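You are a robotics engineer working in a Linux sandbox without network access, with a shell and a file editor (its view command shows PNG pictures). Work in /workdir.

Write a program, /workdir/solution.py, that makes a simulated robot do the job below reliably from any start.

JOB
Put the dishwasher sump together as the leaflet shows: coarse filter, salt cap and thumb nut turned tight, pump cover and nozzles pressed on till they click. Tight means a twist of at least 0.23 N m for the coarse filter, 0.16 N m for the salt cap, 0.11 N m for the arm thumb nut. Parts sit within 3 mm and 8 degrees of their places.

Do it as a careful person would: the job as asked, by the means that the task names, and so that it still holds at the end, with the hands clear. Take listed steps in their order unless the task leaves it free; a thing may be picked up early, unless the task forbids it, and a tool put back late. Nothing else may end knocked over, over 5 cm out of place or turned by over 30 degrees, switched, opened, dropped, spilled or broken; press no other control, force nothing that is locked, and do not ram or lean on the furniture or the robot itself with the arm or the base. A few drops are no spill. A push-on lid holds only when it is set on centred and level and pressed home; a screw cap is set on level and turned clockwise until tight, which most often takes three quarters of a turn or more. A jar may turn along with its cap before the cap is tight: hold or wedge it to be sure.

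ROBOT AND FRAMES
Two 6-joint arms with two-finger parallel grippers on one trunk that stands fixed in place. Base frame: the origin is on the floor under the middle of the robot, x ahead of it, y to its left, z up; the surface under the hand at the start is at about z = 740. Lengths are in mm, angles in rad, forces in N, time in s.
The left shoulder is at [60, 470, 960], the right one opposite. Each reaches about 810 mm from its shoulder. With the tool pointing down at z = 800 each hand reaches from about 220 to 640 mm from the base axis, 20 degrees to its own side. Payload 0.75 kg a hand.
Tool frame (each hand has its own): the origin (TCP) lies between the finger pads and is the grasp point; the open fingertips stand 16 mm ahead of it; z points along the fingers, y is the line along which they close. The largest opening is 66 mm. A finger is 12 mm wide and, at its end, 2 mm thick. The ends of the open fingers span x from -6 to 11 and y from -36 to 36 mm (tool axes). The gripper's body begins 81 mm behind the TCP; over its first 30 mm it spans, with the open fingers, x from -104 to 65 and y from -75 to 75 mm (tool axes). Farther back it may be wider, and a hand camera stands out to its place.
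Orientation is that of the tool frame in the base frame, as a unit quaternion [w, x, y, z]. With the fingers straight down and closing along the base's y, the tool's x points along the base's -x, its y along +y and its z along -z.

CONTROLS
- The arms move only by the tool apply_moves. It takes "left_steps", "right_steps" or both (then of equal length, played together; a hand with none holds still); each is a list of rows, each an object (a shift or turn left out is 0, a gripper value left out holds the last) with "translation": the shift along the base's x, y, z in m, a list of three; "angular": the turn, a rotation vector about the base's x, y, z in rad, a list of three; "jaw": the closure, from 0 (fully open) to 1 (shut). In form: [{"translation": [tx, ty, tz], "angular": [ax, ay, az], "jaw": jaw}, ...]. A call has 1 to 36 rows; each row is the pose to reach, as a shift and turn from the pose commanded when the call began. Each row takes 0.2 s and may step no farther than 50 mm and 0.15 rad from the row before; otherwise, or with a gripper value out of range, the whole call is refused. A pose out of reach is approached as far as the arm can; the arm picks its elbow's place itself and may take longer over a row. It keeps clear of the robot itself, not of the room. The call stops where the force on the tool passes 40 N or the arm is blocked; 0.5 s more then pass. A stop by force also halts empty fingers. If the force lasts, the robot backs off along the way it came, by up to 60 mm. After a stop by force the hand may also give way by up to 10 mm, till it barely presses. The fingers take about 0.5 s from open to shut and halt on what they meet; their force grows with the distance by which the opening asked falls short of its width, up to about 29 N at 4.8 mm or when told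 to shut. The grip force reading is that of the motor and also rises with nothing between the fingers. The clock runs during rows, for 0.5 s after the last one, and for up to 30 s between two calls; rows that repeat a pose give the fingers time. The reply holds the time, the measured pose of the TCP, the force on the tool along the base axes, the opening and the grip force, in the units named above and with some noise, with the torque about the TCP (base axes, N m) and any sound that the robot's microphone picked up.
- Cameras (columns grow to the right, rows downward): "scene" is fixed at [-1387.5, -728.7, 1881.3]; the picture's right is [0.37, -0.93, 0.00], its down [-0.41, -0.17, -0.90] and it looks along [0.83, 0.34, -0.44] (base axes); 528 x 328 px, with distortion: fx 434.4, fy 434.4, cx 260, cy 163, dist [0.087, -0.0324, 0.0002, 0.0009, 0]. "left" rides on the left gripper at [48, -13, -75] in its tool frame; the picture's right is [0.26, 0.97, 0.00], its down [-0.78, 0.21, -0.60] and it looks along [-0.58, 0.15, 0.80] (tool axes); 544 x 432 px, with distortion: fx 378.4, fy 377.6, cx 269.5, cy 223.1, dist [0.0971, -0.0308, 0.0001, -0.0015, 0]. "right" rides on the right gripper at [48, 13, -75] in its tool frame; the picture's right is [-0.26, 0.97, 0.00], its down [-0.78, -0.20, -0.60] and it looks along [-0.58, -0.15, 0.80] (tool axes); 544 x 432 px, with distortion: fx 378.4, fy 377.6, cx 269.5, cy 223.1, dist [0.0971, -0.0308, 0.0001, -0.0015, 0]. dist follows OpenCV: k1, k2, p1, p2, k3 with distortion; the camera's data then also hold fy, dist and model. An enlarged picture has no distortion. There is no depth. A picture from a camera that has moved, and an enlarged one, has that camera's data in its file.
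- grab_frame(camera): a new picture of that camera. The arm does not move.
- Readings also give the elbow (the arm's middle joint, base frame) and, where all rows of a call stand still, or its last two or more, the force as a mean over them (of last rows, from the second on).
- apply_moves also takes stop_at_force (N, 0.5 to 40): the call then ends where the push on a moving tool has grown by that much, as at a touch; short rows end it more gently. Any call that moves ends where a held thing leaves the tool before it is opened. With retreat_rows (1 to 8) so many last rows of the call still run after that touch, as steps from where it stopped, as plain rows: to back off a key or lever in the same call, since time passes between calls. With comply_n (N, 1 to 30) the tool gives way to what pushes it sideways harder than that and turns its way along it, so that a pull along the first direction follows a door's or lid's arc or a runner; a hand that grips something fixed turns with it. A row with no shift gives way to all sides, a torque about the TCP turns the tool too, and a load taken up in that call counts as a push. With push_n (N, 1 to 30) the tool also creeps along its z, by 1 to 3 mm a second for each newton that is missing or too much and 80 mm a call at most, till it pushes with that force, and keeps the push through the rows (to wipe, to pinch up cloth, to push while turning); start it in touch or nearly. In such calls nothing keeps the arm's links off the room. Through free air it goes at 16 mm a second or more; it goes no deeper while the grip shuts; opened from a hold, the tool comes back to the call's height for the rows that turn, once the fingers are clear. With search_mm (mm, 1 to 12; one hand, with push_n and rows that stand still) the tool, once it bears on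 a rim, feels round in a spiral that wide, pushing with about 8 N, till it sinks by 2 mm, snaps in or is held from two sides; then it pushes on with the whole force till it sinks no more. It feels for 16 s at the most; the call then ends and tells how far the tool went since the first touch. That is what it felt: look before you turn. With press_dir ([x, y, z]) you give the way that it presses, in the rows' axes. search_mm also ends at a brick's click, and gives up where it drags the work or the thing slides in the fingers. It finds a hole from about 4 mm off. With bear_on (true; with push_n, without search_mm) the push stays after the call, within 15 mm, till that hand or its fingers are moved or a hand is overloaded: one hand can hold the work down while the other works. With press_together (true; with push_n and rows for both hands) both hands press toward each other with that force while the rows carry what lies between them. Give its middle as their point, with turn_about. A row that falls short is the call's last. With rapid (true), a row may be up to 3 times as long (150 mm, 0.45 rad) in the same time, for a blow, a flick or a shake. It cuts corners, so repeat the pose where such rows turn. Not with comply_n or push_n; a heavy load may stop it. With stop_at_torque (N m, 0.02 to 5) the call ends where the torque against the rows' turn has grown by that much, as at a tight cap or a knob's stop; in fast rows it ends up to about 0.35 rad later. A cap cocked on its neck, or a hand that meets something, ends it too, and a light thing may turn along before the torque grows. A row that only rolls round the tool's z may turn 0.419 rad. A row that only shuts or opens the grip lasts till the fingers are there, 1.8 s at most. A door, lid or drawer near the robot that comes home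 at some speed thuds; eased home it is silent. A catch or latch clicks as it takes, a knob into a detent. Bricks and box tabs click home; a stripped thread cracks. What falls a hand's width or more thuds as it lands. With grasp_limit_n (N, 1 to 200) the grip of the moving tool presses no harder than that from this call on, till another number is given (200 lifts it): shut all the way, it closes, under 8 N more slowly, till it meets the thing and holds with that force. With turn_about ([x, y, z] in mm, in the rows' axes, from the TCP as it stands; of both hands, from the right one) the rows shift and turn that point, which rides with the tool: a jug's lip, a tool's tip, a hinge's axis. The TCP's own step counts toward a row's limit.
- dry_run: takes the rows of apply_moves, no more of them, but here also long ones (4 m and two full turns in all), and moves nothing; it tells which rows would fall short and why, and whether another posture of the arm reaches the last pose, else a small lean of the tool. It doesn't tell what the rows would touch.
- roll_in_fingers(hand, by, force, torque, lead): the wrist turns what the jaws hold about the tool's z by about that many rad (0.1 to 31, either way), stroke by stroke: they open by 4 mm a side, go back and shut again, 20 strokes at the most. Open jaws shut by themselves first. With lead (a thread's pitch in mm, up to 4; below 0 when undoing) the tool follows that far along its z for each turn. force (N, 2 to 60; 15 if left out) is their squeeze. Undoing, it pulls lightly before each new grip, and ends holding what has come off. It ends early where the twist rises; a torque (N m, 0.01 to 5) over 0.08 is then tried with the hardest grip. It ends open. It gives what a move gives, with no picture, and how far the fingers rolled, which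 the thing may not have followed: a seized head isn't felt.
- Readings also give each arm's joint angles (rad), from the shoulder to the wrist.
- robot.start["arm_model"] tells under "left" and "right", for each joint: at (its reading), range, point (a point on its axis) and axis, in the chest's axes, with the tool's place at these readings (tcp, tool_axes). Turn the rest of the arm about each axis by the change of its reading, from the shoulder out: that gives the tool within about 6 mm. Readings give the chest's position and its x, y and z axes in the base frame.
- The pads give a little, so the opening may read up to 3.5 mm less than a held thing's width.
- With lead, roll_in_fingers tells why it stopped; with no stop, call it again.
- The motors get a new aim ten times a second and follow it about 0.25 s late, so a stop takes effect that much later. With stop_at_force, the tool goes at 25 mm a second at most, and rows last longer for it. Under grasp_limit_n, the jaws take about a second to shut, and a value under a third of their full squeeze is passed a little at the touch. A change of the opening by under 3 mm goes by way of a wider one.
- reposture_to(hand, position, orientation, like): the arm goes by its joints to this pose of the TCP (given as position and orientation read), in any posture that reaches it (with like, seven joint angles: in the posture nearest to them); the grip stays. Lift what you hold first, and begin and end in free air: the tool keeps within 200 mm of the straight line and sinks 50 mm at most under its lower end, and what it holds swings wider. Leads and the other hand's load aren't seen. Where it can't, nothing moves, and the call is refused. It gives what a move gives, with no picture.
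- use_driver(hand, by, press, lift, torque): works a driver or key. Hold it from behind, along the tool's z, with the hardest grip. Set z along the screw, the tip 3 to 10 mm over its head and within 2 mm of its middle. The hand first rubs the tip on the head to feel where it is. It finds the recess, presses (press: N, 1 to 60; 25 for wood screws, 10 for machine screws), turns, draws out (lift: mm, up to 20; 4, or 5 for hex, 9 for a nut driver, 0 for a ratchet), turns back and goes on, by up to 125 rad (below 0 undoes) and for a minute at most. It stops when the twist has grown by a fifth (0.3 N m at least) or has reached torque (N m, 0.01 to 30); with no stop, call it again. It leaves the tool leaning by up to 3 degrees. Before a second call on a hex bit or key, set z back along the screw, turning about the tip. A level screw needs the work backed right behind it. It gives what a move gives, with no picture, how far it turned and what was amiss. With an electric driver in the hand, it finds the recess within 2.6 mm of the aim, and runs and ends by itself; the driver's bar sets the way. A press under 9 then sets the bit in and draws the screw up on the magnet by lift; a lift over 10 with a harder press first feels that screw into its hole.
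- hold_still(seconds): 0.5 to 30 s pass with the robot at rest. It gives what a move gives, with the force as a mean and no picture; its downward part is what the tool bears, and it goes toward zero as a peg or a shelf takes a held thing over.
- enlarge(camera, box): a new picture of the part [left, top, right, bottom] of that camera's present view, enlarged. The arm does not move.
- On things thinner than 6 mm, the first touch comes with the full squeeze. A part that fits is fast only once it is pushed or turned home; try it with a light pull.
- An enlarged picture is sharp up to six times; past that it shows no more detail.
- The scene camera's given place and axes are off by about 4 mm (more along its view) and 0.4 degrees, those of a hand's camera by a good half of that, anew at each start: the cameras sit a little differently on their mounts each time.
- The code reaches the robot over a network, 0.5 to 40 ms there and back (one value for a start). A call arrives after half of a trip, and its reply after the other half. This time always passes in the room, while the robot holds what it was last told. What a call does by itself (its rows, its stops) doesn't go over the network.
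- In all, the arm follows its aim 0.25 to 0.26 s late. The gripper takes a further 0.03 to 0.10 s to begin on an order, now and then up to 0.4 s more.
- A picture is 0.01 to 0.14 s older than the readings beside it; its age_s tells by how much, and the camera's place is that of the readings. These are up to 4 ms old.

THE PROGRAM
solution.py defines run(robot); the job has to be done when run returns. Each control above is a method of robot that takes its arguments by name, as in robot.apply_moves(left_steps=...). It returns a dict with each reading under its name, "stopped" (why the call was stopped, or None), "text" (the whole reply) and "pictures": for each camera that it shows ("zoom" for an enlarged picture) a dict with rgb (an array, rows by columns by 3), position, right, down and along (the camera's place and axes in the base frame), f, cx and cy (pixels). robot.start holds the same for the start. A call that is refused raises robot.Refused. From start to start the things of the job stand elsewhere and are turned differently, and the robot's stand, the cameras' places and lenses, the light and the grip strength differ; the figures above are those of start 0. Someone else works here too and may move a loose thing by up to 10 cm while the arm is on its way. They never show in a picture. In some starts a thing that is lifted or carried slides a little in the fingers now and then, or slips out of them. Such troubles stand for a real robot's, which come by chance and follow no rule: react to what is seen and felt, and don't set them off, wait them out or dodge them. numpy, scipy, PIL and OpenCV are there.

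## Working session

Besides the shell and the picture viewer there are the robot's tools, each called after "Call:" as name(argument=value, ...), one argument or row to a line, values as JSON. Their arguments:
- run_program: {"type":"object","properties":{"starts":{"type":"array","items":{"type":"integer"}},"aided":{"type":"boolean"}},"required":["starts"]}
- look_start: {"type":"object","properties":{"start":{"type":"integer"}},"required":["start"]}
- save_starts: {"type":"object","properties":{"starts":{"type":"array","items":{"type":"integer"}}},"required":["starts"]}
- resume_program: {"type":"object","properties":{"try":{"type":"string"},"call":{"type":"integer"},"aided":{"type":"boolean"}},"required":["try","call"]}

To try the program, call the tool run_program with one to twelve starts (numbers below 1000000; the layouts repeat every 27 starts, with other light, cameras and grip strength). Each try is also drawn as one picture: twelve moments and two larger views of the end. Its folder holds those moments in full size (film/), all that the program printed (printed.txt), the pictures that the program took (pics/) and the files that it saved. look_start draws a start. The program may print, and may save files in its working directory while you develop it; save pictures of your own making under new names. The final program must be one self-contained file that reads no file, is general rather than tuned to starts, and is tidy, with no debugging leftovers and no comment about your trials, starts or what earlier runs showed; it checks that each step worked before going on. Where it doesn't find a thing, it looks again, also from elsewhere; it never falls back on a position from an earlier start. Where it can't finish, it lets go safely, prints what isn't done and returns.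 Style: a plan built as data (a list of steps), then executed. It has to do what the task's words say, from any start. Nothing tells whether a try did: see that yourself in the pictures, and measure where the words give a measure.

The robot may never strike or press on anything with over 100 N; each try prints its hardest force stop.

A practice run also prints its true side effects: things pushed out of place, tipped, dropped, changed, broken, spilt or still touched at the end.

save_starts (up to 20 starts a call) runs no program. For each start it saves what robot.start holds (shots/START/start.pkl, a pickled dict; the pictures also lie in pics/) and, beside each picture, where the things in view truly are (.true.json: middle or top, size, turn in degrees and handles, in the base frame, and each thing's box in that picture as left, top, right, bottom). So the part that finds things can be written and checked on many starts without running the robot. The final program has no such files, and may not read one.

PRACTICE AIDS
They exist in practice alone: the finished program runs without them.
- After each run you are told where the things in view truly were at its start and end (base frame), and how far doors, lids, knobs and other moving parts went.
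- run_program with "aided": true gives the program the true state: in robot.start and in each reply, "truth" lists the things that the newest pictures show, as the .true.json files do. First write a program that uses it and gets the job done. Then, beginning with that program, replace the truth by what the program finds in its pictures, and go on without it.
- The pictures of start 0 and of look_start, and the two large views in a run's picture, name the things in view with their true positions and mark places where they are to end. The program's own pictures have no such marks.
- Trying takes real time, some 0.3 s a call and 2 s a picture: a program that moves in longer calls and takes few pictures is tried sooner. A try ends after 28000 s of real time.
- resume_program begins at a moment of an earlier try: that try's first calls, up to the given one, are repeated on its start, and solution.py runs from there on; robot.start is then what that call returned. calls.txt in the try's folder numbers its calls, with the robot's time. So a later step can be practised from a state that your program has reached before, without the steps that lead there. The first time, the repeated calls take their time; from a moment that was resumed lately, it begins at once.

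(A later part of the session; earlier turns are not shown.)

```bash
cd /workdir && cat src/c_arm.py src/d_parts.py src/e_world.py
```

```text
# ---------------------------------------------------------------- the arm's geometry

class Arm:
    """Six joints from the shoulder out, counted alike for both sides."""

    LINKS = ((0, 0, 0), (0, 0, 0), (59.55, 0, 300), (0, 0, 200), (0, 0, 100), (0, 0, 104.7))
    AXES = (2, 1, 1, 2, 1, 2)
    FINGERS = 95.0
    LOW = np.array([-2.9, -1.75, 0.48, -2.9, 0.2, -2.98])
    HIGH = np.array([2.9, 1.205, 2.9, 2.9, 2.1, 2.98])

    def __init__(self, side, start):
        self.side = side
        self.signs = np.array([-1, 1, 1, -1, 1, -1]) if side == "left" else np.ones(6)
        self.shoulder = np.round(np.add(start["chest position"], start["arm_model"][side]["point"][1]))

    def frames(self, joints):
        frame, frames = pose(self.shoulder), []
        for link, axis, angle in zip(self.LINKS, self.AXES, joints):
            frame = frame @ pose(link, turn(np.eye(3)[axis] * angle))
            frames.append(frame)
        return frames + [frame @ pose((0, 0, self.FINGERS))]

    def tool(self, joints):
        return self.frames(joints)[-1]

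    def slopes(self, joints):
        """The shift of the TCP and the turn of the tool (base axes) for each joint."""
        frames = self.frames(joints)
        axes = np.array([frame[:3, axis] for frame, axis in zip(frames, self.AXES)])
        levers = frames[-1][:3, 3] - np.array([frame[:3, 3] for frame in frames[:6]])
        return np.c_[np.cross(axes, levers), axes].T

    def solve(self, tool):
        """The joints that put the tool there, elbow up; not numbers where it is out of reach."""
        x, y, z = tool[:3, 3] - (self.LINKS[5][2] + self.FINGERS) * tool[:3, 2] - self.shoulder
        upper, lower = math.hypot(*self.LINKS[2]), self.LINKS[3][2] + self.LINKS[4][2]
        crook = math.atan2(self.LINKS[2][0], self.LINKS[2][2])
        cosine = (x * x + y * y + z * z - upper ** 2 - lower ** 2) / (2 * upper * lower)
        if abs(cosine) > 1:
            return np.full(6, np.nan)
        bend, waist = math.acos(cosine), math.atan2(y, x)
        lean = math.atan2(math.hypot(x, y), z) - math.atan2(lower * math.sin(bend), upper + lower * cosine)
        wrist = (turn((0, 0, waist)) @ turn((0, lean + bend, 0))).T @ tool[:3, :3]
        return np.array([waist, lean - crook, bend + crook, math.atan2(wrist[1, 2], wrist[0, 2]),
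                         math.acos(min(1.0, max(-1.0, wrist[2, 2]))), math.atan2(wrist[2, 1], -wrist[2, 0])])

    def allows(self, joints):
        return bool((joints > self.LOW).all() and (joints < self.HIGH).all())

    def reading(self, reply):
        """The joints of a reply, made finer by its tool position."""
        joints = np.delete(reply[self.side + "_joint angles"], 2) * self.signs
        slopes = self.slopes(joints)[:3]
        miss = reply[self.side + "_position"] - self.tool(joints)[:3, 3]
        return joints + slopes.T @ np.linalg.solve(slopes @ slopes.T + 4e4 * np.eye(3), miss)

# ---------------------------------------------------------------- the things of the job (mm, from their feet)

DECK = 46.0
FILTER_NECK, SALT_NECK, PUMP_WELL, SPINDLE, PIN = (-68, -8), (86, -32), (10, -44), (10, 34), (-96, 44)
INNER_PEG, OUTER_PEG, BLADE = 60.2, 106.3, 11.2


def sump_shape():
    grey, holes = (160, 162, 165), [(*FILTER_NECK, 23.2), (*SALT_NECK, 19.8)]
    shape = Shape().prism(rounded(240, 150, 10.2), 41.2, DECK, grey, holes)
    shape.prism(rounded(228.6, 138.8, 2), 3.6, 41.2, np.multiply(grey, 0.75), holes)
    shape.lathe([(26, DECK), (26, 56.5), (23.2, 56.5, 1.08), (23.2, 7, 0.55), (0, 7, 0.35)], grey, FILTER_NECK)
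    shape.lathe([(23.8, DECK), (23.8, 61.7), (19.8, 61.7, 1.08), (19.8, 35, 0.55), (0, 35, 0.4)], grey, SALT_NECK)
    shape.lathe([(21.5, DECK), (21.5, 55.8, 0.55), (19.3, 55.8, 0.72), (19.3, DECK + 0.1, 0.35),
                 (2, DECK + 0.1, 0.8), (2, 61.4, 0.7), (0, 61.4, 1.3)], grey, PUMP_WELL)
    shape.lathe([(17.9, DECK), (13.4, 55, 0.88), (13.4, 84, 0.88), (6.9, 84, 1), (6.9, 116.3, 0.85), (0, 116.3, 1.05)],
                grey, SPINDLE)
    shape.lathe([(2.7, DECK), (2.7, 56.8), (0, 56.8, 1.1)], grey, PIN)
    for y in (-60, 60):
        shape.prism(rounded(76, 4.4, 0, (-68, y)), DECK, 50.2, grey)
    return shape


def rest_shape():
    wood = (205, 160, 100)
    shape = Shape().prism(rounded(34, 66), 0, 3, np.multiply(wood, 0.85))
    for x in (-14.1, 14.1):
        shape.prism(rounded(5.8, 66, 0, (x, 0)), 3, 9, wood)
    return shape


def screen_shape():
    mesh, holes = (135, 135, 130), [(0, -8, 26.8), (-28, 44, 3.9)]
    shape = Shape().prism(rounded(84, 128, 8), 0, 2.2, mesh, holes)
    for x, y, radius in holes:
        shape.lathe([(radius, 2.2), (radius, 0)], mesh, (x, y))
    return shape.prism(rounded(32, 8, 0, (10, 42)), 2.2, 20, (70, 72, 75))


def spray_arm_shape():
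    grey = (165, 168, 170)
    shape = Shape().lathe([(18.5, 0), (18.5, 13), (7.4, 13, 1), (7.4, 0, 0.5)], grey)
    for side in (-1, 1):
        widths = ((12, 12.4), (46, 15.5), (115.7, 11), (122, 7))
        shape.prism([(side * x, edge * y) for x, y in widths for edge in (-1, 1)], 1.2, BLADE, grey)
        for peg in (INNER_PEG, OUTER_PEG):
            shape.lathe([(3.9, BLADE), (3.9, 19), (0, 19)], (95, 96, 98), (side * peg, 0))
    return shape


def round_shape(colour, *profile):
    return Shape().lathe(profile, colour)


def nozzle_shape(colour, height):
    return round_shape(colour, (8, 0), (8, height - 4, 0.75), (4.5, height, 0.9), (1.55, height, 1), (0, height, 0.25))


def finger_shape(opening):
    shape = Shape()
    for side in (-1, 1):
        tip = [(x, side * (opening / 2 + y), 15.65) for x in (-1.64, 8.39) for y in (0, 1.8)]
        root = [(x, side * (opening / 2 + y), -42) for x in (-21.7, 19.95) for y in (5.5, 27.1)]
        shape.block(tip + root, (45, 45, 45))
    return shape


def knuckle_shape(opening):
    shape, profile = Shape(), ((22, -34), (31, -46), (33, -56), (26, -72), (-30, -72), (-30, -45))
    for side in (-1, 1):
        shape.block([(x, side * (opening / 2 + y), z) for x, z in profile for y in (3, 27)], (45, 45, 45))
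    return shape


SHAPES = {
    "sump": sump_shape(),
    "seal rest": rest_shape(),
    "seal": round_shape((40, 40, 38), *[(28.4 + round(2 * math.sin(k * math.pi / 4), 6),
                                         2 - round(2 * math.cos(k * math.pi / 4), 6), 1) for k in range(9)]),
    "impeller": round_shape((215, 200, 155), (16.6, 0), (16.6, 2.2, 0.7), (6.3, 2.2, 0.8), (6.3, 26, 0.85),
                            (2.75, 26, 1.15), (2.75, 1, 0.4)),
    "flat screen": screen_shape(),
    "pump cover": round_shape((228, 226, 218), (25.4, 0), (25.4, 28.9, 0.82), (24, 30.3, 0.92), (8.5, 30.3, 1),
                              (8.5, 32, 0.9), (0, 32, 1)),
    "fine filter": round_shape((225, 225, 215), (22.8, 0), (22.8, 58, 0.9), (19.8, 58, 1), (19.8, 2, 0.6), (0, 2, 0.3)),
    "salt cap": round_shape((80, 165, 80), (28.2, 0), (28.2, 17.5, 0.7), (27, 19, 0.8), (0, 19, 1)),
    "bearing ring": round_shape((200, 60, 50), (13.8, 0), (13.8, 9, 0.7), (7.4, 9, 1), (7.4, 0, 0.5)),
    "coarse filter": round_shape((40, 135, 130), (18.5, 0), (18.5, 45.3, 0.6), (25.6, 45.3, 0.6), (25.6, 51.2, 0.8),
                                 (16, 51.2, 1), (16, 2, 0.5)).prism(rounded(44, 8), 51.2, 65, (40, 135, 130)),
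    "spray arm": spray_arm_shape(),
    "thumb nut": round_shape((95, 96, 98), (14.8, 0), (14.8, 15, 0.55), (13.1, 17, 0.7), (0, 17, 1)),
    "blue nozzle": nozzle_shape((55, 100, 190), 15),
    "orange nozzle": nozzle_shape((250, 140, 50), 19),
}

# ---------------------------------------------------------------- what is known, and how well (a Kalman filter)

def adjoint(frame):
    """Turns a twist given in a frame into the same twist in that frame's parent."""
    axes = frame[:3, :3]
    return np.block([[axes, np.cross(np.eye(3), frame[:3, 3]) @ axes], [np.zeros((3, 3)), axes]])


def covariance(spread, about):
    """The covariance of twists that spread so far along and round the axes of a frame."""
    return adjoint(about) @ np.diag(np.square(spread)) @ adjoint(about).T


class World:
    """The joint errors of both arms and the poses of all things, with their common covariance."""

    def __init__(self):
        self.members, self.doubt = [], np.zeros((0, 0))

    def admit(self, member, spread):
        """Take in a member with six unknowns, and tell where they stand among all."""
        self.members.append(member)
        self.doubt = np.pad(self.doubt, (0, 6))
        slots = slice(len(self.doubt) - 6, len(self.doubt))
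        self.loosen(slots, spread)
        return slots

    def loosen(self, slots, spread, about=np.eye(4)):
        self.doubt[slots, slots] += covariance(spread, about)

    def between(self, base, thing):
        """A thing's pose in another, and how its twist depends on the unknowns."""
        (here, here_slopes), (there, there_slopes) = base.locate(), thing.locate()
        frame = inverse(here) @ there
        return frame, there_slopes - adjoint(inverse(frame)) @ here_slopes

    def learn(self, base, thing, frame, weight, pull=np.zeros(6)):
        """Take in a measure of a thing's pose in another; the weight is its inverse covariance."""
        change = np.zeros(len(self.doubt))
        for _ in range(3):
            expected, slopes = self.between(base, thing)
            gain = self.doubt @ slopes.T @ np.linalg.inv(np.eye(6) + weight @ slopes @ self.doubt @ slopes.T)
            step = gain @ (weight @ (twist_of(inverse(expected) @ frame) + slopes @ change) + pull) - change
            for member in self.members:
                member.correct(step[member.slots])
            change += step
        self.doubt -= gain @ weight @ slopes @ self.doubt
        self.doubt = (self.doubt + self.doubt.T) / 2


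class Thing:
    """Something with a pose in its parent: the room (None), a hand or another thing."""

    def __init__(self, world, name, parent, frame, spread):
        self.world, self.name, self.parent, self.frame = world, name, parent, frame
        self.slots = world.admit(self, spread)

    @property
    def shape(self):
        return SHAPES[self.name]

    def locate(self):
        if self.parent is None:
            frame, slopes = self.frame, np.zeros((6, len(self.world.doubt)))
        else:
            frame, slopes = self.parent.locate()
            frame, slopes = frame @ self.frame, adjoint(inverse(self.frame)) @ slopes
        slopes[:, self.slots] += np.eye(6)
        return frame, slopes

    def pose(self):
        return self.frame if self.parent is None else self.parent.pose() @ self.frame

    def correct(self, twist):
        self.frame = self.frame @ nudge(twist)

    def loosen(self, spread, about=np.eye(4)):
        self.world.loosen(self.slots, spread, about)

    def hand_to(self, parent):
        """From now on it rides with another parent."""
        frame, slopes = self.world.between(parent, self)
        mapping = np.eye(len(self.world.doubt))
        mapping[self.slots] = slopes
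        self.parent, self.frame, self.world.doubt = parent, frame, mapping @ self.world.doubt @ mapping.T

    def put(self, parent, frame, spread, about=np.eye(4)):
        """Forget where it was: it is about here."""
        self.parent, self.frame = parent, frame
        self.world.doubt[self.slots], self.world.doubt[:, self.slots] = 0, 0
        self.loosen(spread, about)
```

```bash
cd /workdir && cat src/f_hand.py src/g_eyes.py src/h_room.py
```

```text
# ---------------------------------------------------------------- one hand: moving it past the joints' friction

DOWN = np.diag([-1.0, 1.0, -1.0])
FULL_OPENING = 66.0
ROLL = np.array([0, 0, 0, 0, 0, 1.0])
STILL, SINKING = np.zeros(6, int), np.array([0, 1, 0, 0, 0, 0])       # the ways that the joints go


def between_poses(start, end, share):
    axes = turn(share * turn_of(end[:3, :3] @ start[:3, :3].T)) @ start[:3, :3]
    return pose(start[:3, 3] + share * (end[:3, 3] - start[:3, 3]), axes)


class Hand:
    """Poses given to and by a hand are true ones; joints are as the motors read them."""

    STIFFNESS = np.array([135, 265, 227, 75, 70, 8.0]) * 1000       # N mm for a radian
    WIGGLE = 0.026

    def __init__(self, robot, world, side):
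        self.robot, self.world, self.side = robot, world, side
        self.arm = Arm(side, robot.start)
        self.errors = np.zeros(6)
        self.slots = world.admit(self, np.radians([1.2, 1.0, 1.0, 2.5, 2.0, 2.8]))
        model = robot.start["arm_model"][side]
        tool = pose(np.add(model["tcp"], robot.start["chest position"]),
                    Rotation.from_matrix(np.transpose(model["tool_axes"])).as_matrix())
        self.whole = Picture(robot.start["pictures"][side])
        self.mount = inverse(tool) @ self.whole.read
        self.camera = Thing(world, "camera", self, self.mount, [1.6, 1.6, 2.5, 0.004, 0.004, 0.004])
        self.trims, self.opening, self.clicked = np.zeros(3), FULL_OPENING, False
        self.held, self.clasp = None, 0.0
        self.note(robot.start)
        self.aim = self.joints
        self.reset()

    def locate(self):
        tool, slopes = self.pose(), np.zeros((6, len(self.world.doubt)))
        slopes[:, self.slots] = np.kron(np.eye(2), tool[:3, :3].T) @ self.arm.slopes(self.joints + self.errors)
        return tool, slopes

    def pose(self):
        return self.arm.tool(self.joints + self.errors)

    def correct(self, change):
        self.errors = self.errors + change

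    def solve(self, tool):
        return self.arm.solve(tool) - self.errors

    def reaches(self, tool):
        return self.arm.allows(self.solve(tool))

    def note(self, reply):
        self.reply, self.joints = reply, self.arm.reading(reply)
        self.width = reply[self.side + "_width"]
        self.force = np.array(reply[self.side + "_wrist_force"])
        self.torque = np.array(reply[self.side + "_ft_torque"])

    def reset(self):
        """Give the arm an absolute aim where it stands, so that its commanded pose is known."""
        self.aim = self.joints + self.lag(self.joints, STILL)
        tool = self.arm.tool(self.aim)
        orientation = np.roll(Rotation.from_matrix(tool[:3, :3]).as_quat(), 1)
        self.note(self.robot.reposture_to(hand=self.side, position=tool[:3, 3].tolist(), orientation=orientation.tolist()))

    def lag(self, joints, ways):
        """How far the aim has to lead each joint that goes up (1), down (-1) or stays (0)."""
        lever = np.linalg.norm(self.arm.frames(joints)[5][:2, 3] - self.arm.shoulder[:2]) / 1000
        middle = np.array([0, -0.1 - 2.65 * lever, -0.39, 0, 0, 0])
        half = np.array([0.14, 0.26 + 1.67 * lever, 0.39, 0.04, 0.1, 0])
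        return np.radians(middle + ways * half) + self.trims[ways[1]] * np.eye(6)[1]

    def play(self, aims, openings=None, **options):
        """Send these joint aims as rows, with more rows where they lie far apart. Tell why it stopped, if it did."""
        rows, last = [], self.aim
        for aim, opening in zip(aims, [self.opening] * len(aims) if openings is None else openings):
            steps = np.array([self.arm.slopes(joints) @ (aim - last) for joints in np.linspace(last, aim, 4)])
            count = int((np.linalg.norm(steps.reshape(4, 2, 3), axis=2) / (42, 0.115)).max()) + 1
            rows += [(last + (aim - last) * (k + 1) / count, opening) for k in range(count)]
            last = aim
        while rows:
            start, steps = self.arm.tool(self.aim), []
            while rows and len(steps) < 36 and (not steps or np.linalg.norm(steps[-1]["angular"]) < 2.2):
                self.aim, self.opening = rows.pop(0)
                tool = self.arm.tool(self.aim)
                steps.append({"translation": ((tool[:3, 3] - start[:3, 3]) / 1000).tolist(),
                              "angular": turn_of(tool[:3, :3] @ start[:3, :3].T).tolist(),
                              "jaw": float(np.clip(1 - self.opening / FULL_OPENING, 0, 1))})
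            self.note(self.robot.apply_moves(**{self.side + "_steps": steps}, **options))
            self.clicked |= "heard: snap" in self.reply["text"]
            stopped = self.reply["stopped"] or "out of reach" in self.reply["text"] and "out of reach"
            if stopped:
                self.reset()
                return stopped
        return None

    def lead(self, path, push=0.0, least=7e-4, ways=STILL):
        """The aims that take the joints along a path, with a push downward (N), and the ways they last go."""
        aims, mark = [], self.joints
        for joints in path:
            moved = abs(joints - mark) > least
            ways, mark = np.where(moved, np.sign(joints - mark), ways).astype(int), np.where(moved, joints, mark)
            if not aims:
                aims.append(self.joints + self.lag(self.joints, ways) + self.pushing(self.joints, push))
            aims.append(joints + self.lag(joints, ways) + self.pushing(joints, push))
        return aims, ways

    def pushing(self, joints, force):
        """How far the aim has to lead the joints for that push downward (N)."""
        return -force * self.arm.slopes(joints)[2] / self.STIFFNESS

    def wiggled(self, aims):
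        """The robot lets its joints' aims stray until the tool's turn is half a degree off; a roll clears that."""
        aims = [*aims, aims[-1]]
        return [aim + self.WIGGLE * ROLL * ((len(aims) - k + 1) % 2) for k, aim in enumerate(aims)]

    def follow(self, path, rest=1):
        """Go along a path of joints in free air, and learn from the miss in height how large the friction is."""
        aims, ways = self.lead(path)
        aims = self.wiggled(aims)
        stopped = self.play(aims + aims[-1:] * rest)
        if rest and not stopped:
            rise = self.arm.slopes(self.joints)[2]
            self.trims[ways[1]] += 0.3 * np.clip(rise @ (path[-1] - self.joints), -3, 3) / rise[1]
        return stopped

    def line(self, tool, step, start=None):
        start = self.pose() if start is None else start
        count = int(math.dist(start[:3, 3], tool[:3, 3]) / step) + 1
        return [self.solve(between_poses(start, tool, (k + 1) / count)) for k in range(count)]

    def glide(self, tool, step=12.0, rest=1):
        return self.follow(self.line(tool, step), rest)

    def steer(self, path, push=0.0, rest=1, **options):
        """Go along a path with the aim leading the joints as it does now, and a further push downward (N)."""
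        lead = self.aim - self.joints
        aims = self.wiggled([joints + lead + self.pushing(joints, push) for joints in path])
        return self.play(aims + aims[-1:] * rest, **options)

    def lower(self, tool, point, tolerance, tries=6):
        """Come down to a pose from just above. The light wrist joints keep a point of the tool over its place."""
        for attempt in range(tries + 1):
            miss = carry(tool, point) - carry(self.pose(), point)
            trace("lower", miss=miss)
            if miss[2] > -0.6 and np.linalg.norm(miss[:2]) < tolerance:
                return True
            if attempt == tries:
                return False
            drop = min(0.0, max(miss[2], 0.6 * miss[2] - 1.5))
            joints = self.solve(shifted(self.pose(), drop * UP))
            frame, slopes = self.arm.tool(joints + self.errors), self.arm.slopes(joints + self.errors)[:, 3:]
            shifts = slopes[:2] + np.cross(slopes[3:].T, frame[:3, :3] @ point).T[:2]
            wanted = np.r_[miss[:2], 20 * turn_of(tool[:3, :3] @ frame[:3, :3].T)]
            joints[3:] += np.linalg.lstsq(np.vstack([shifts, 20 * slopes[3:]]), wanted, rcond=None)[0]
            if not np.isfinite(joints).all() or self.steer([(self.joints + joints) / 2, joints][int(drop > -5):]):
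                return False

    def sink(self, point, floor, patience, careful):
        """Go straight down till a point of the tool is as low as the floor, or trails its aim by the patience (mm).
        Tell how far over the floor it stays. Steps are short above the height that is given as careful."""
        first, lead, asked = self.pose(), self.aim - self.joints, 0.0
        while True:
            height = carry(self.pose(), point)[2]
            behind = asked - (carry(first, point)[2] - height)
            trace("sink", over=height - floor, behind=behind, force=self.force, aside=(carry(self.pose(), point) - carry(first, point))[:2])
            if height <= floor or behind > patience or self.clicked:
                return height - floor
            asked += 3.5 if height > careful else np.clip(height - floor - behind, 3.5, 14)
            aim = self.solve(shifted(first, -asked * UP)) + lead
            if not np.isfinite(aim).all() or self.play(self.wiggled([aim]) + [aim]):
                return carry(self.pose(), point)[2] - floor

    def relax(self):
        """Stop pushing."""
        self.play([self.joints + self.lag(self.joints, STILL)] * 2)

    def grip(self, opening, rows=3, **options):
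        self.play([self.aim] * rows, [opening] * rows, **options)

    def look(self, box=None):
        """A new picture from this hand, whole or enlarged; it also tells where the joints are just now."""
        if box is None:
            picture = self.whole = Picture(self.robot.grab_frame(camera=self.side)["pictures"][self.side])
        else:
            picture = Picture(self.robot.enlarge(camera=self.side, box=box)["pictures"]["zoom"])
        self.joints = self.arm.solve(picture.read @ inverse(self.mount))
        return picture

# ---------------------------------------------------------------- measuring things in the hands' pictures

TABLE = 740.0


class Eyes:
    """Keeps the things seen so far and measures them anew."""

    def __init__(self, world):
        self.world, self.things = world, []
        self.table = Thing(world, "table", None, pose((0, 0, TABLE)), [0, 0, 0.5, 0, 0, 0])

    def named(self, name):
        return [thing for thing in self.things if thing.name == name]

    def scenery(self, hand, shape, frame, but=None):
        """The fingers and the things that may hide a shape or lie behind it, with their poses in the camera."""
        own, view = inverse(hand.camera.frame), inverse(hand.camera.pose())
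        found = [(finger_shape(hand.width), own), (knuckle_shape(hand.width), own)]
        middle = carry(frame, shape.middle)
        for thing in self.things:
            there = view @ thing.pose()
            centres = np.array([middle, carry(there, thing.shape.middle)])
            sizes = np.arcsin(np.minimum(np.array([shape.radius, thing.shape.radius]) / np.linalg.norm(centres, axis=1), 1))
            if thing is not but and math.acos(min(1.0, unit(centres[0]) @ unit(centres[1]))) < sizes.sum():
                found.append((thing.shape, there))
        return found

    @staticmethod
    def floor(picture, shape, frame):
        """The covariance of a fit's twists that no number of edges takes away, since the shapes are not exact."""
        middle = carry(frame, shape.middle)
        distance = np.linalg.norm(middle)
        blur = 0.04 + 0.2 * distance / picture.focal[0]
        way = frame[:3, :3].T @ middle / distance
        floor = np.diag(np.square([blur] * 3 + [2 * blur / shape.radius] * 3))
        floor[:3, :3] += np.outer(way, way) * (2 * blur * distance / shape.radius) ** 2
        return adjoint(pose(shape.middle)) @ floor @ adjoint(pose(shape.middle)).T

    def measure(self, hand, picture, thing, slack=np.zeros(6)):
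        """Fit a thing in a picture. It may have moved by the slack (six twists) since it was last known."""
        frame, slopes = self.world.between(hand.camera, thing)
        doubt = slopes @ self.world.doubt @ slopes.T + np.diag(np.square(slack)) + self.floor(picture, thing.shape, frame)
        return fit_shape(picture, thing.shape, frame, doubt, self.scenery(hand, thing.shape, frame, thing))

    def accept(self, hand, picture, thing, fit, slack):
        """Take a fit in. The thing counts as moved where the fit is not to be explained otherwise."""
        soften = np.linalg.inv(np.eye(6) + fit.weight @ self.floor(picture, thing.shape, fit.frame))
        weight, pull = soften @ fit.weight, soften @ fit.pull
        expected, slopes = self.world.between(hand.camera, thing)
        doubt, urge = slopes @ self.world.doubt @ slopes.T, weight @ twist_of(inverse(expected) @ fit.frame) + pull
        still, moved = (urge @ spread @ np.linalg.solve(np.eye(6) + weight @ spread, urge)
                        for spread in (doubt, doubt + np.diag(np.square(slack))))
        thing.loosen(np.multiply(slack, 1 if moved - still > 10 else 0.03))
        self.world.learn(hand.camera, thing, fit.frame, weight, pull)
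        return moved - still

    def sight(self, hand, picture, thing, slack=np.zeros(6), enough=0.42):
        """Measure a thing and take that in, if enough of its edges are there."""
        fit = self.measure(hand, picture, thing, slack)
        seen = fit.share >= enough and fit.count >= 12
        surprise = self.accept(hand, picture, thing, fit, slack) if seen else 0
        trace("sight", hand=hand, picture=picture, thing=thing, fit=fit, seen=seen, surprise=surprise)
        return seen

    def zoom(self, hand, thing, margin=1.5):
        """An enlarged picture of a thing, or the whole view if its middle is not in it."""
        whole = hand.whole
        middle = carry(inverse(hand.camera.pose()) @ thing.pose(), thing.shape.middle)
        if middle[2] < 20 or not whole.holds(whole.project(middle)):
            return hand.look()
        half = np.clip(margin * thing.shape.radius * whole.focal[0] / middle[2], 45, whole.size[1] / 2) * whole.size / whole.size[1]
        centre = np.clip(whole.project(middle), half, whole.size - half)
        return hand.look([int(round(value)) for value in (*(centre - half), *(centre + half))])

    def sight_fingers(self, hand, picture):
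        """The dark fingers against what lies behind them tell how the camera sits on its mount."""
        shape, knuckles = finger_shape(hand.width), knuckle_shape(hand.width)
        prior, slopes = self.world.between(hand.camera, hand)
        frame, stiffness = prior, np.linalg.inv(slopes @ self.world.doubt @ slopes.T)
        for reach in (22, 14, 8, 5, 3):
            outline = Outline(picture, shape, frame, [(knuckles, frame)])
            outline.select(~outline.known)
            inside = cast_all([(shape, frame)], picture.rays(outline.pixels() + outline.normals))[2] >= 0
            outline.change, outline.known = np.where(inside[:, None], -1.0, 1.0) * np.ones(3), np.ones(len(inside), bool)
            fit = outline.adjust(reach, prior, stiffness)
            frame = fit.frame
        trace("fingers", hand=hand, picture=picture, fit=fit)
        if fit.share > 0.5:
            soften = np.linalg.inv(np.eye(6) + fit.weight @ np.diag(np.square([0.2, 0.15, 0.3, 0.003, 0.003, 0.003])))
            self.world.learn(hand.camera, hand, fit.frame, soften @ fit.weight, soften @ fit.pull)
        return fit.share > 0.5

# ---------------------------------------------------------------- where there is room for a hand

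def box_points(xs, ys, zs, spacing=13.0):
    return np.array(list(itertools.product(*[np.linspace(low, high, int((high - low) / spacing) + 2)
                                             for low, high in (xs, ys, zs)])))


@cache
def hand_points(side, opening):
    """Points all over a hand (tool frame), and what share of a margin each needs."""
    points, aside = [], -13 if side == "left" else 13
    for share in (0, 0.06, 0.14, 0.25, 0.4, 0.6, 0.8, 1):
        for x, y, sign in itertools.product((-2.5 - 19.5 * share, 3.4, 9 + 12 * share), (5.5 * share, 2.3 + 25 * share), (-1, 1)):
            points.append((x, sign * (opening / 2 + y), 16 - 58 * share))
    for sign in (-1, 1):
        points.extend(box_points((-28, 32), (opening / 2 + 3, opening / 2 + 28), (-62, -50), 16) * (1, sign, 1))
    points = np.vstack([points, box_points((-25, 25), (-75, 75), (-94, -81)),
                        box_points((30, 66), (aside - 20, aside + 20), (-95, -70), 19),
                        box_points((-104, -25), (-23, 23), (-125, -90), 18),
                        box_points((-35, 35), (-45, 45), (-190, -110), 31)])
    return points, np.clip(0.15 + (16 - points[:, 2]) / 90, 0, 1)


class Room:
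    """A map of the heights over the table, grown by a number of margins."""

    CELL, CORNER, SIZE = 2.0, np.array([100.0, -640.0]), (420, 640)
    MARGINS = np.array([0.0, 2, 4, 6, 10, 14, 20])

    def __init__(self, fixed, solids):
        heights = fixed.copy()
        for shape, frame in solids:
            points = carry(frame, shape.relief)
            np.maximum.at(heights, self.cells(points), points[:, 2].astype(np.float32))
        self.grown = np.array([cv2.dilate(heights, self.disc(margin)) + margin / 2 for margin in self.MARGINS])

    @classmethod
    def disc(cls, radius):
        steps = np.arange(-int(radius / cls.CELL), int(radius / cls.CELL) + 1) * cls.CELL
        return (np.hypot(steps, steps[:, None]) <= radius + 0.5).astype(np.uint8)

    @classmethod
    def cells(cls, points):
        index = np.round((points[..., :2] - cls.CORNER) / cls.CELL).astype(int)
        return index[..., 0].clip(0, cls.SIZE[0] - 1), index[..., 1].clip(0, cls.SIZE[1] - 1)

    def clearance(self, points, shares=1.0):
        """The margin (mm, up to 20) that all these points keep; below 0 where they are inside something."""
        over = points[:, 2] - self.grown[(slice(None), *self.cells(points))]
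        margins = np.where(over[0] > 0, self.MARGINS[(over > 0).sum(0) - 1] + 1, np.maximum(over[0], -20))
        return min(20.0, np.where(margins > 0, margins / shares, margins).min())

    def hand_clearance(self, hand, joints, cloud, lift=0.0):
        """The margin of a hand's points and of its forearm."""
        frames = hand.arm.frames(joints + hand.errors)
        forearm = np.linspace(frames[2][:3, 3], frames[5][:3, 3], 14)[:, None] + unit(
            np.array([(0, 0, -1.0), (1, 0, -0.6), (-1, 0, -0.6), (0, 1, -0.6), (0, -1, -0.6)])) * 42
        return min(self.clearance(carry(frames[-1], cloud[0]) + lift * UP, cloud[1]), self.clearance(forearm.reshape(-1, 3)))
```

```bash
cd /workdir && cat src/i_work.py src/j_route.py
```

```text
# ---------------------------------------------------------------- moving about the table

class Trouble(Exception):
    """Something did not work."""


class Cell:
    """The robot at its table."""

    def __init__(self, robot):
        self.robot, self.world = robot, World()
        self.eyes = Eyes(self.world)
        self.hands = [Hand(robot, self.world, side) for side in ("left", "right")]
        self.fixed = np.full(Room.SIZE, TABLE - 1, np.float32)

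    def solids(self, *without):
        without = (*without, *(hand.held for hand in self.hands))
        return [(thing.shape, thing.pose()) for thing in self.eyes.things if thing not in without]

    def room(self, *without):
        return Room(self.fixed, self.solids(*without))

    @staticmethod
    def cloud(hand):
        """The points of a hand and of what it holds."""
        points, shares = hand_points(hand.side, round(max(hand.width, hand.opening)))
        if hand.held:
            load = carry(hand.held.frame, hand.held.shape.skeleton)
            points, shares = np.vstack([points, load]), np.r_[shares, np.ones(len(load))]
        return points, np.maximum(shares, 0.7)

    @staticmethod
    def raised(hand, joints, height):
        """The joints for the same tool at that height, drawn toward the shoulder where it doesn't reach."""
        tool = hand.arm.tool(joints + hand.errors)
        inward = unit((hand.arm.shoulder - tool[:3, 3]) * (1, 1, 0))
        for back in range(0, 200, 3):
            lifted = hand.solve(shifted(tool, max(0, height - tool[2, 3]) * UP + back * inward))
            if hand.arm.allows(lifted) or not back and height <= tool[2, 3]:
                return lifted
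        return joints

    def rise(self, hand, height):
        start = hand.pose()[2, 3]
        steps = np.linspace(0, height, int(height / 9) + 2)[1:]
        self.check(hand, hand.follow([self.raised(hand, hand.joints, start + step) for step in steps]))

    @staticmethod
    def check(hand, stopped):
        if stopped:
            raise Trouble(f"the {hand.side} arm was stopped: {stopped}")

    def travel(self, hand, tool, rest=3):
        """Park the other hand, then go to a pose."""
        other = self.hands[hand is self.hands[0]]
        self.park(other)
        self.go(hand, tool, rest)

    def go(self, hand, tool, rest):
        """Go up as far as needed, over, and down to a pose."""
        room, cloud, goal = self.room(), self.cloud(hand), hand.solve(tool)
        if not np.isfinite(goal).all():
            raise Trouble(f"the {hand.side} hand doesn't reach")
        heights = hand.pose()[2, 3], tool[2, 3]
        for level in np.arange(min(heights), max(*heights, 1000) + 20, 15):
            first, last = self.raised(hand, hand.joints, level), self.raised(hand, goal, level)
            over = np.linspace(first, last, int(max(abs(last - first) / (0.03, 0.04, 0.05, 0.1, 0.1, 0.15))) + 2)
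            if all(room.hand_clearance(hand, joints, cloud) >= 15 for joints in over):
                break
        up = [self.raised(hand, hand.joints, height) for height in np.arange(level, heights[0] + 1, -28)[::-1]]
        down = [self.raised(hand, goal, height) for height in np.arange(level, heights[1] + 1, -28)]
        stopped = hand.follow([*up, *down, goal], rest)
        trace("travel", hand=hand, level=level, tool=tool)
        self.check(hand, stopped)

    def park(self, hand):
        tool = pose((330, math.copysign(420, hand.arm.shoulder[1]), 1080), DOWN)
        if math.dist(hand.pose()[:3, 3], tool[:3, 3]) > 50:
            self.go(hand, tool, rest=0)

    def vantage(self, hand, target, distance, azimuth, tilt=0.0):
        """A clear pose, as near as can be to the given one, from which the camera sees a point above the fingers."""
        room, cloud = self.room(), self.cloud(hand)
        radial = math.atan2(*(target - hand.arm.shoulder)[1::-1])
        options = itertools.product((0, 30, 60, 100, 150, 220), (0, 0.3, 0.6, 1), np.arange(-0.3, 1.0, 0.1))
        for farther, swing, lean in sorted(options, key=lambda o: o[0] / 150 + o[1] + abs(o[2] - tilt)):
            axes = turn(UP * (azimuth + swing * wrap(radial - azimuth))) @ turn((0, -lean, 0)) @ DOWN
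            eye = pose(axes=axes) @ hand.camera.frame
            tool = pose(target - carry(eye, (distance + farther) * unit(np.array([0, -0.28, 1]))), axes)
            if hand.reaches(tool) and room.hand_clearance(hand, hand.solve(tool), cloud) >= 15:
                return tool
        raise Trouble(f"the {hand.side} hand has no place to look from")

    def overlook(self, hand, eye, target):
        """A clear pose with the camera at this place, or nearer to the shoulder, and the target above the fingers."""
        room, cloud = self.room(), self.cloud(hand)
        sight = turn((math.atan(0.2), 0, 0))
        for back in range(0, 300, 15):
            place = eye + back * unit((hand.arm.shoulder - eye) * (1, 1, 0))
            along = unit(target - place)
            right = unit(np.cross(along, (0, 1, 0)))
            options = []
            for roll in np.radians(np.arange(0, 360, 15)):
                axes = np.c_[right, np.cross(along, right), along] @ turn(UP * roll) @ sight.T
                tool = pose(place, axes) @ inverse(hand.camera.frame)
                joints = hand.solve(tool)
                if hand.arm.allows(joints) and abs(joints[3]) < 1.3 and room.hand_clearance(hand, joints, cloud) >= 15:
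                    options.append((abs(joints[5]) + 2 * abs(joints[3]), tool))
            if options:
                return min(options, key=lambda option: option[0])[1]
        raise Trouble(f"the {hand.side} hand has no place to look from")

    def inspect(self, hand, thing, slack, azimuth, tilt=0.0):
        """Go and measure a thing from near by."""
        distance = np.clip(3 * thing.shape.radius, 135, 230)
        self.travel(hand, self.vantage(hand, carry(thing.pose(), thing.shape.middle), distance, azimuth, tilt))
        return self.eyes.sight(hand, self.eyes.zoom(hand, thing), thing, slack)

# ---------------------------------------------------------------- choosing hand and grip

TILTS = np.radians(np.arange(0, 58, 3))
ALL_ROUND = tuple(np.radians(np.arange(-180, 180, 10)))


@dataclass(frozen=True)
class Grip:
    """Where the fingers take a part."""

    size: tuple                 # of what they hold: its diameter, or its length and thickness
    tips: float                 # height of the fingertips over the part's foot
    highest: float = 0.0        # the same, where the part is only fetched
    at: tuple = (0, 0)
    ways: tuple = ALL_ROUND     # the directions in the part toward which the tool may lean
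    period: float = 1e-9        # the turn after which the part fits again

    def tool(self, way, tilt):
        """The tool's pose in the part when it leans that way by that much."""
        tip = 3.4 + 3 * min(tilt / 0.45, 1)
        axes = turn(UP * way) @ turn((0, -tilt, 0)) @ DOWN
        return pose((*self.at, self.tips + (8.4 - tip) * math.sin(tilt)), axes) @ pose((-tip, 0, -15.65))

    def width(self, way):
        return self.size[0] if len(self.size) == 1 else abs(heading(way)[1::-1]) @ self.size

    def opening(self, way):
        return min(FULL_OPENING, round(self.width(way)) + 12)


@dataclass(frozen=True)
class Leg:
    """One carry: who takes the part and how, and where it is set down (on its seat if there is no spot)."""

    merit: float
    hand: Hand
    tilt: float
    way: float
    yaw: float                  # of the part in its seat or spot
    spot: np.ndarray = None


class Router:
    """Finds the best way to carry a part to its seat: at one go, or by a spot on the table where it changes hands.
    Merits are 0 at best."""

    CHANGE, HOPELESS = 7.0, -70.0

    def __init__(self, hands, room, grip):
        self.hands, self.room, self.grip = hands, room, grip

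    def margin(self, hand, joints, way):
        return self.room.hand_clearance(hand, joints, hand_points(hand.side, self.grip.opening(way)), lift=2.0)

    def rate(self, hand, frame, way, tilt, hover):
        """How well a hand can come down from that much higher to its grip on a part at this pose."""
        tool = frame @ self.grip.tool(way, tilt)
        joints = hand.solve(tool)
        above = hand.solve(shifted(tool, hover * UP)) if hand.arm.allows(joints) else joints
        if not hand.arm.allows(above):
            return -math.inf
        margin, elbow = self.margin(hand, joints, way), min(joints[2], above[2])
        return (min(margin - 14, 0) - 3 * max(0, 5 - margin) - 0.8 * abs(joints[5]) - 2 * abs(joints[3])
                - 16 * max(0, 0.85 - elbow))

    def ratings(self, frame, hover=25, tilt_cost=2):
        """For each hand, the rating of each tilt and way with the part at this pose."""
        return {hand: np.array([[self.rate(hand, frame, way, tilt, hover) - tilt_cost * tilt * (1 + tilt)
                                 for way in self.grip.ways] for tilt in TILTS]) for hand in self.hands}

    def seat_ratings(self, seat, entry):
        return self.ratings(seat, entry + 22, 10)

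    @staticmethod
    def best(ratings):
        return max(table.max() for table in ratings.values())

    def leg(self, here, there, spot=None):
        ways, legs = np.array(self.grip.ways), []
        yaws = ways - ways[:, None]
        fits = abs(wrap(yaws, self.grip.period)) < 1e-6
        for hand in self.hands:
            merits = np.where(fits, here[hand][:, :, None] + there[hand][:, None], -np.inf)
            tilt, first, second = np.unravel_index(merits.argmax(), merits.shape)
            legs.append(Leg(merits.max(), hand, TILTS[tilt], ways[first], yaws[first, second], spot))
        return max(legs, key=lambda leg: leg.merit)

    def spots(self, shape):
        """Free places for a part on the table, the roomiest and nearest to both hands first."""
        free = cv2.distanceTransform((self.room.grown[0] < TABLE).astype(np.uint8), cv2.DIST_L2, 5) * Room.CELL
        yaws = np.arange(0, self.grip.period, math.pi / 6)
        found, chosen = [], []
        for x, y, yaw in itertools.product(range(280, 520, 15), range(-240, 241, 15), yaws):
            spot = pose((x, y, TABLE), yaw=yaw)
            points = carry(spot, shape.relief[::7])
            gap = free[Room.cells(points)].min()
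            if gap > 12 and points[:, 0].min() > 255:
                stretch = max(math.dist((x, y), hand.arm.shoulder[:2]) for hand in self.hands)
                found.append((min(gap, 45) - 0.2 * max(0, stretch - 570), spot))
        for _, spot in sorted(found, key=lambda item: -item[0]):
            if len(chosen) < 4 + 3 * len(yaws) and all(
                    np.linalg.norm(twist_of(inverse(other) @ spot) / (45, 45, 1, 1, 1, 0.4)) > 1 for other in chosen):
                chosen.append(spot)
        return chosen

    def first_leg(self, thing, there, direct=True):
        """The first leg of the best route to a seat with these ratings; its merit is that of the whole route."""
        here = self.ratings(thing.pose())
        best = self.leg(here, there)
        if not direct:
            best = replace(best, merit=-math.inf)
        for spot in self.spots(thing.shape) if self.best(here) + self.best(there) - self.CHANGE > best.merit else ():
            between = self.ratings(spot)
            first = self.leg(here, between, spot)
            merit = first.merit + self.leg(between, there).merit - self.CHANGE
            if merit > best.merit:
                best = replace(first, merit=merit)
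        return best

    def stroke_length(self, hand, axis, tool):
        """How far (rad) a hand at this pose can turn clockwise round an upright axis."""
        for angle in np.arange(0.05, 5, 0.1):
            joints = hand.solve(axis @ pose(yaw=-angle) @ inverse(axis) @ tool)
            if not hand.arm.allows(joints) or joints[2] < 0.62 or self.margin(hand, joints, 0) < 4:
                break
        return max(0.0, angle - 0.1)

    def best_stroke(self, frame):
        """The hand, tilt and way from which a part at this pose can be turned farthest."""
        legs = []
        for hand, ratings in self.ratings(frame, 22, 0).items():
            for tilt, row in zip(TILTS, ratings):
                good = row > -17
                for k in np.flatnonzero(good & ~np.roll(good, -1)):
                    length = self.stroke_length(hand, frame, frame @ self.grip.tool(self.grip.ways[k], tilt))
                    legs.append(Leg(math.log(min(length, 3) + 1e-3) - 1.5 * tilt, hand, tilt, self.grip.ways[k], -length))
        return max(legs, key=lambda leg: leg.merit, default=None)
```

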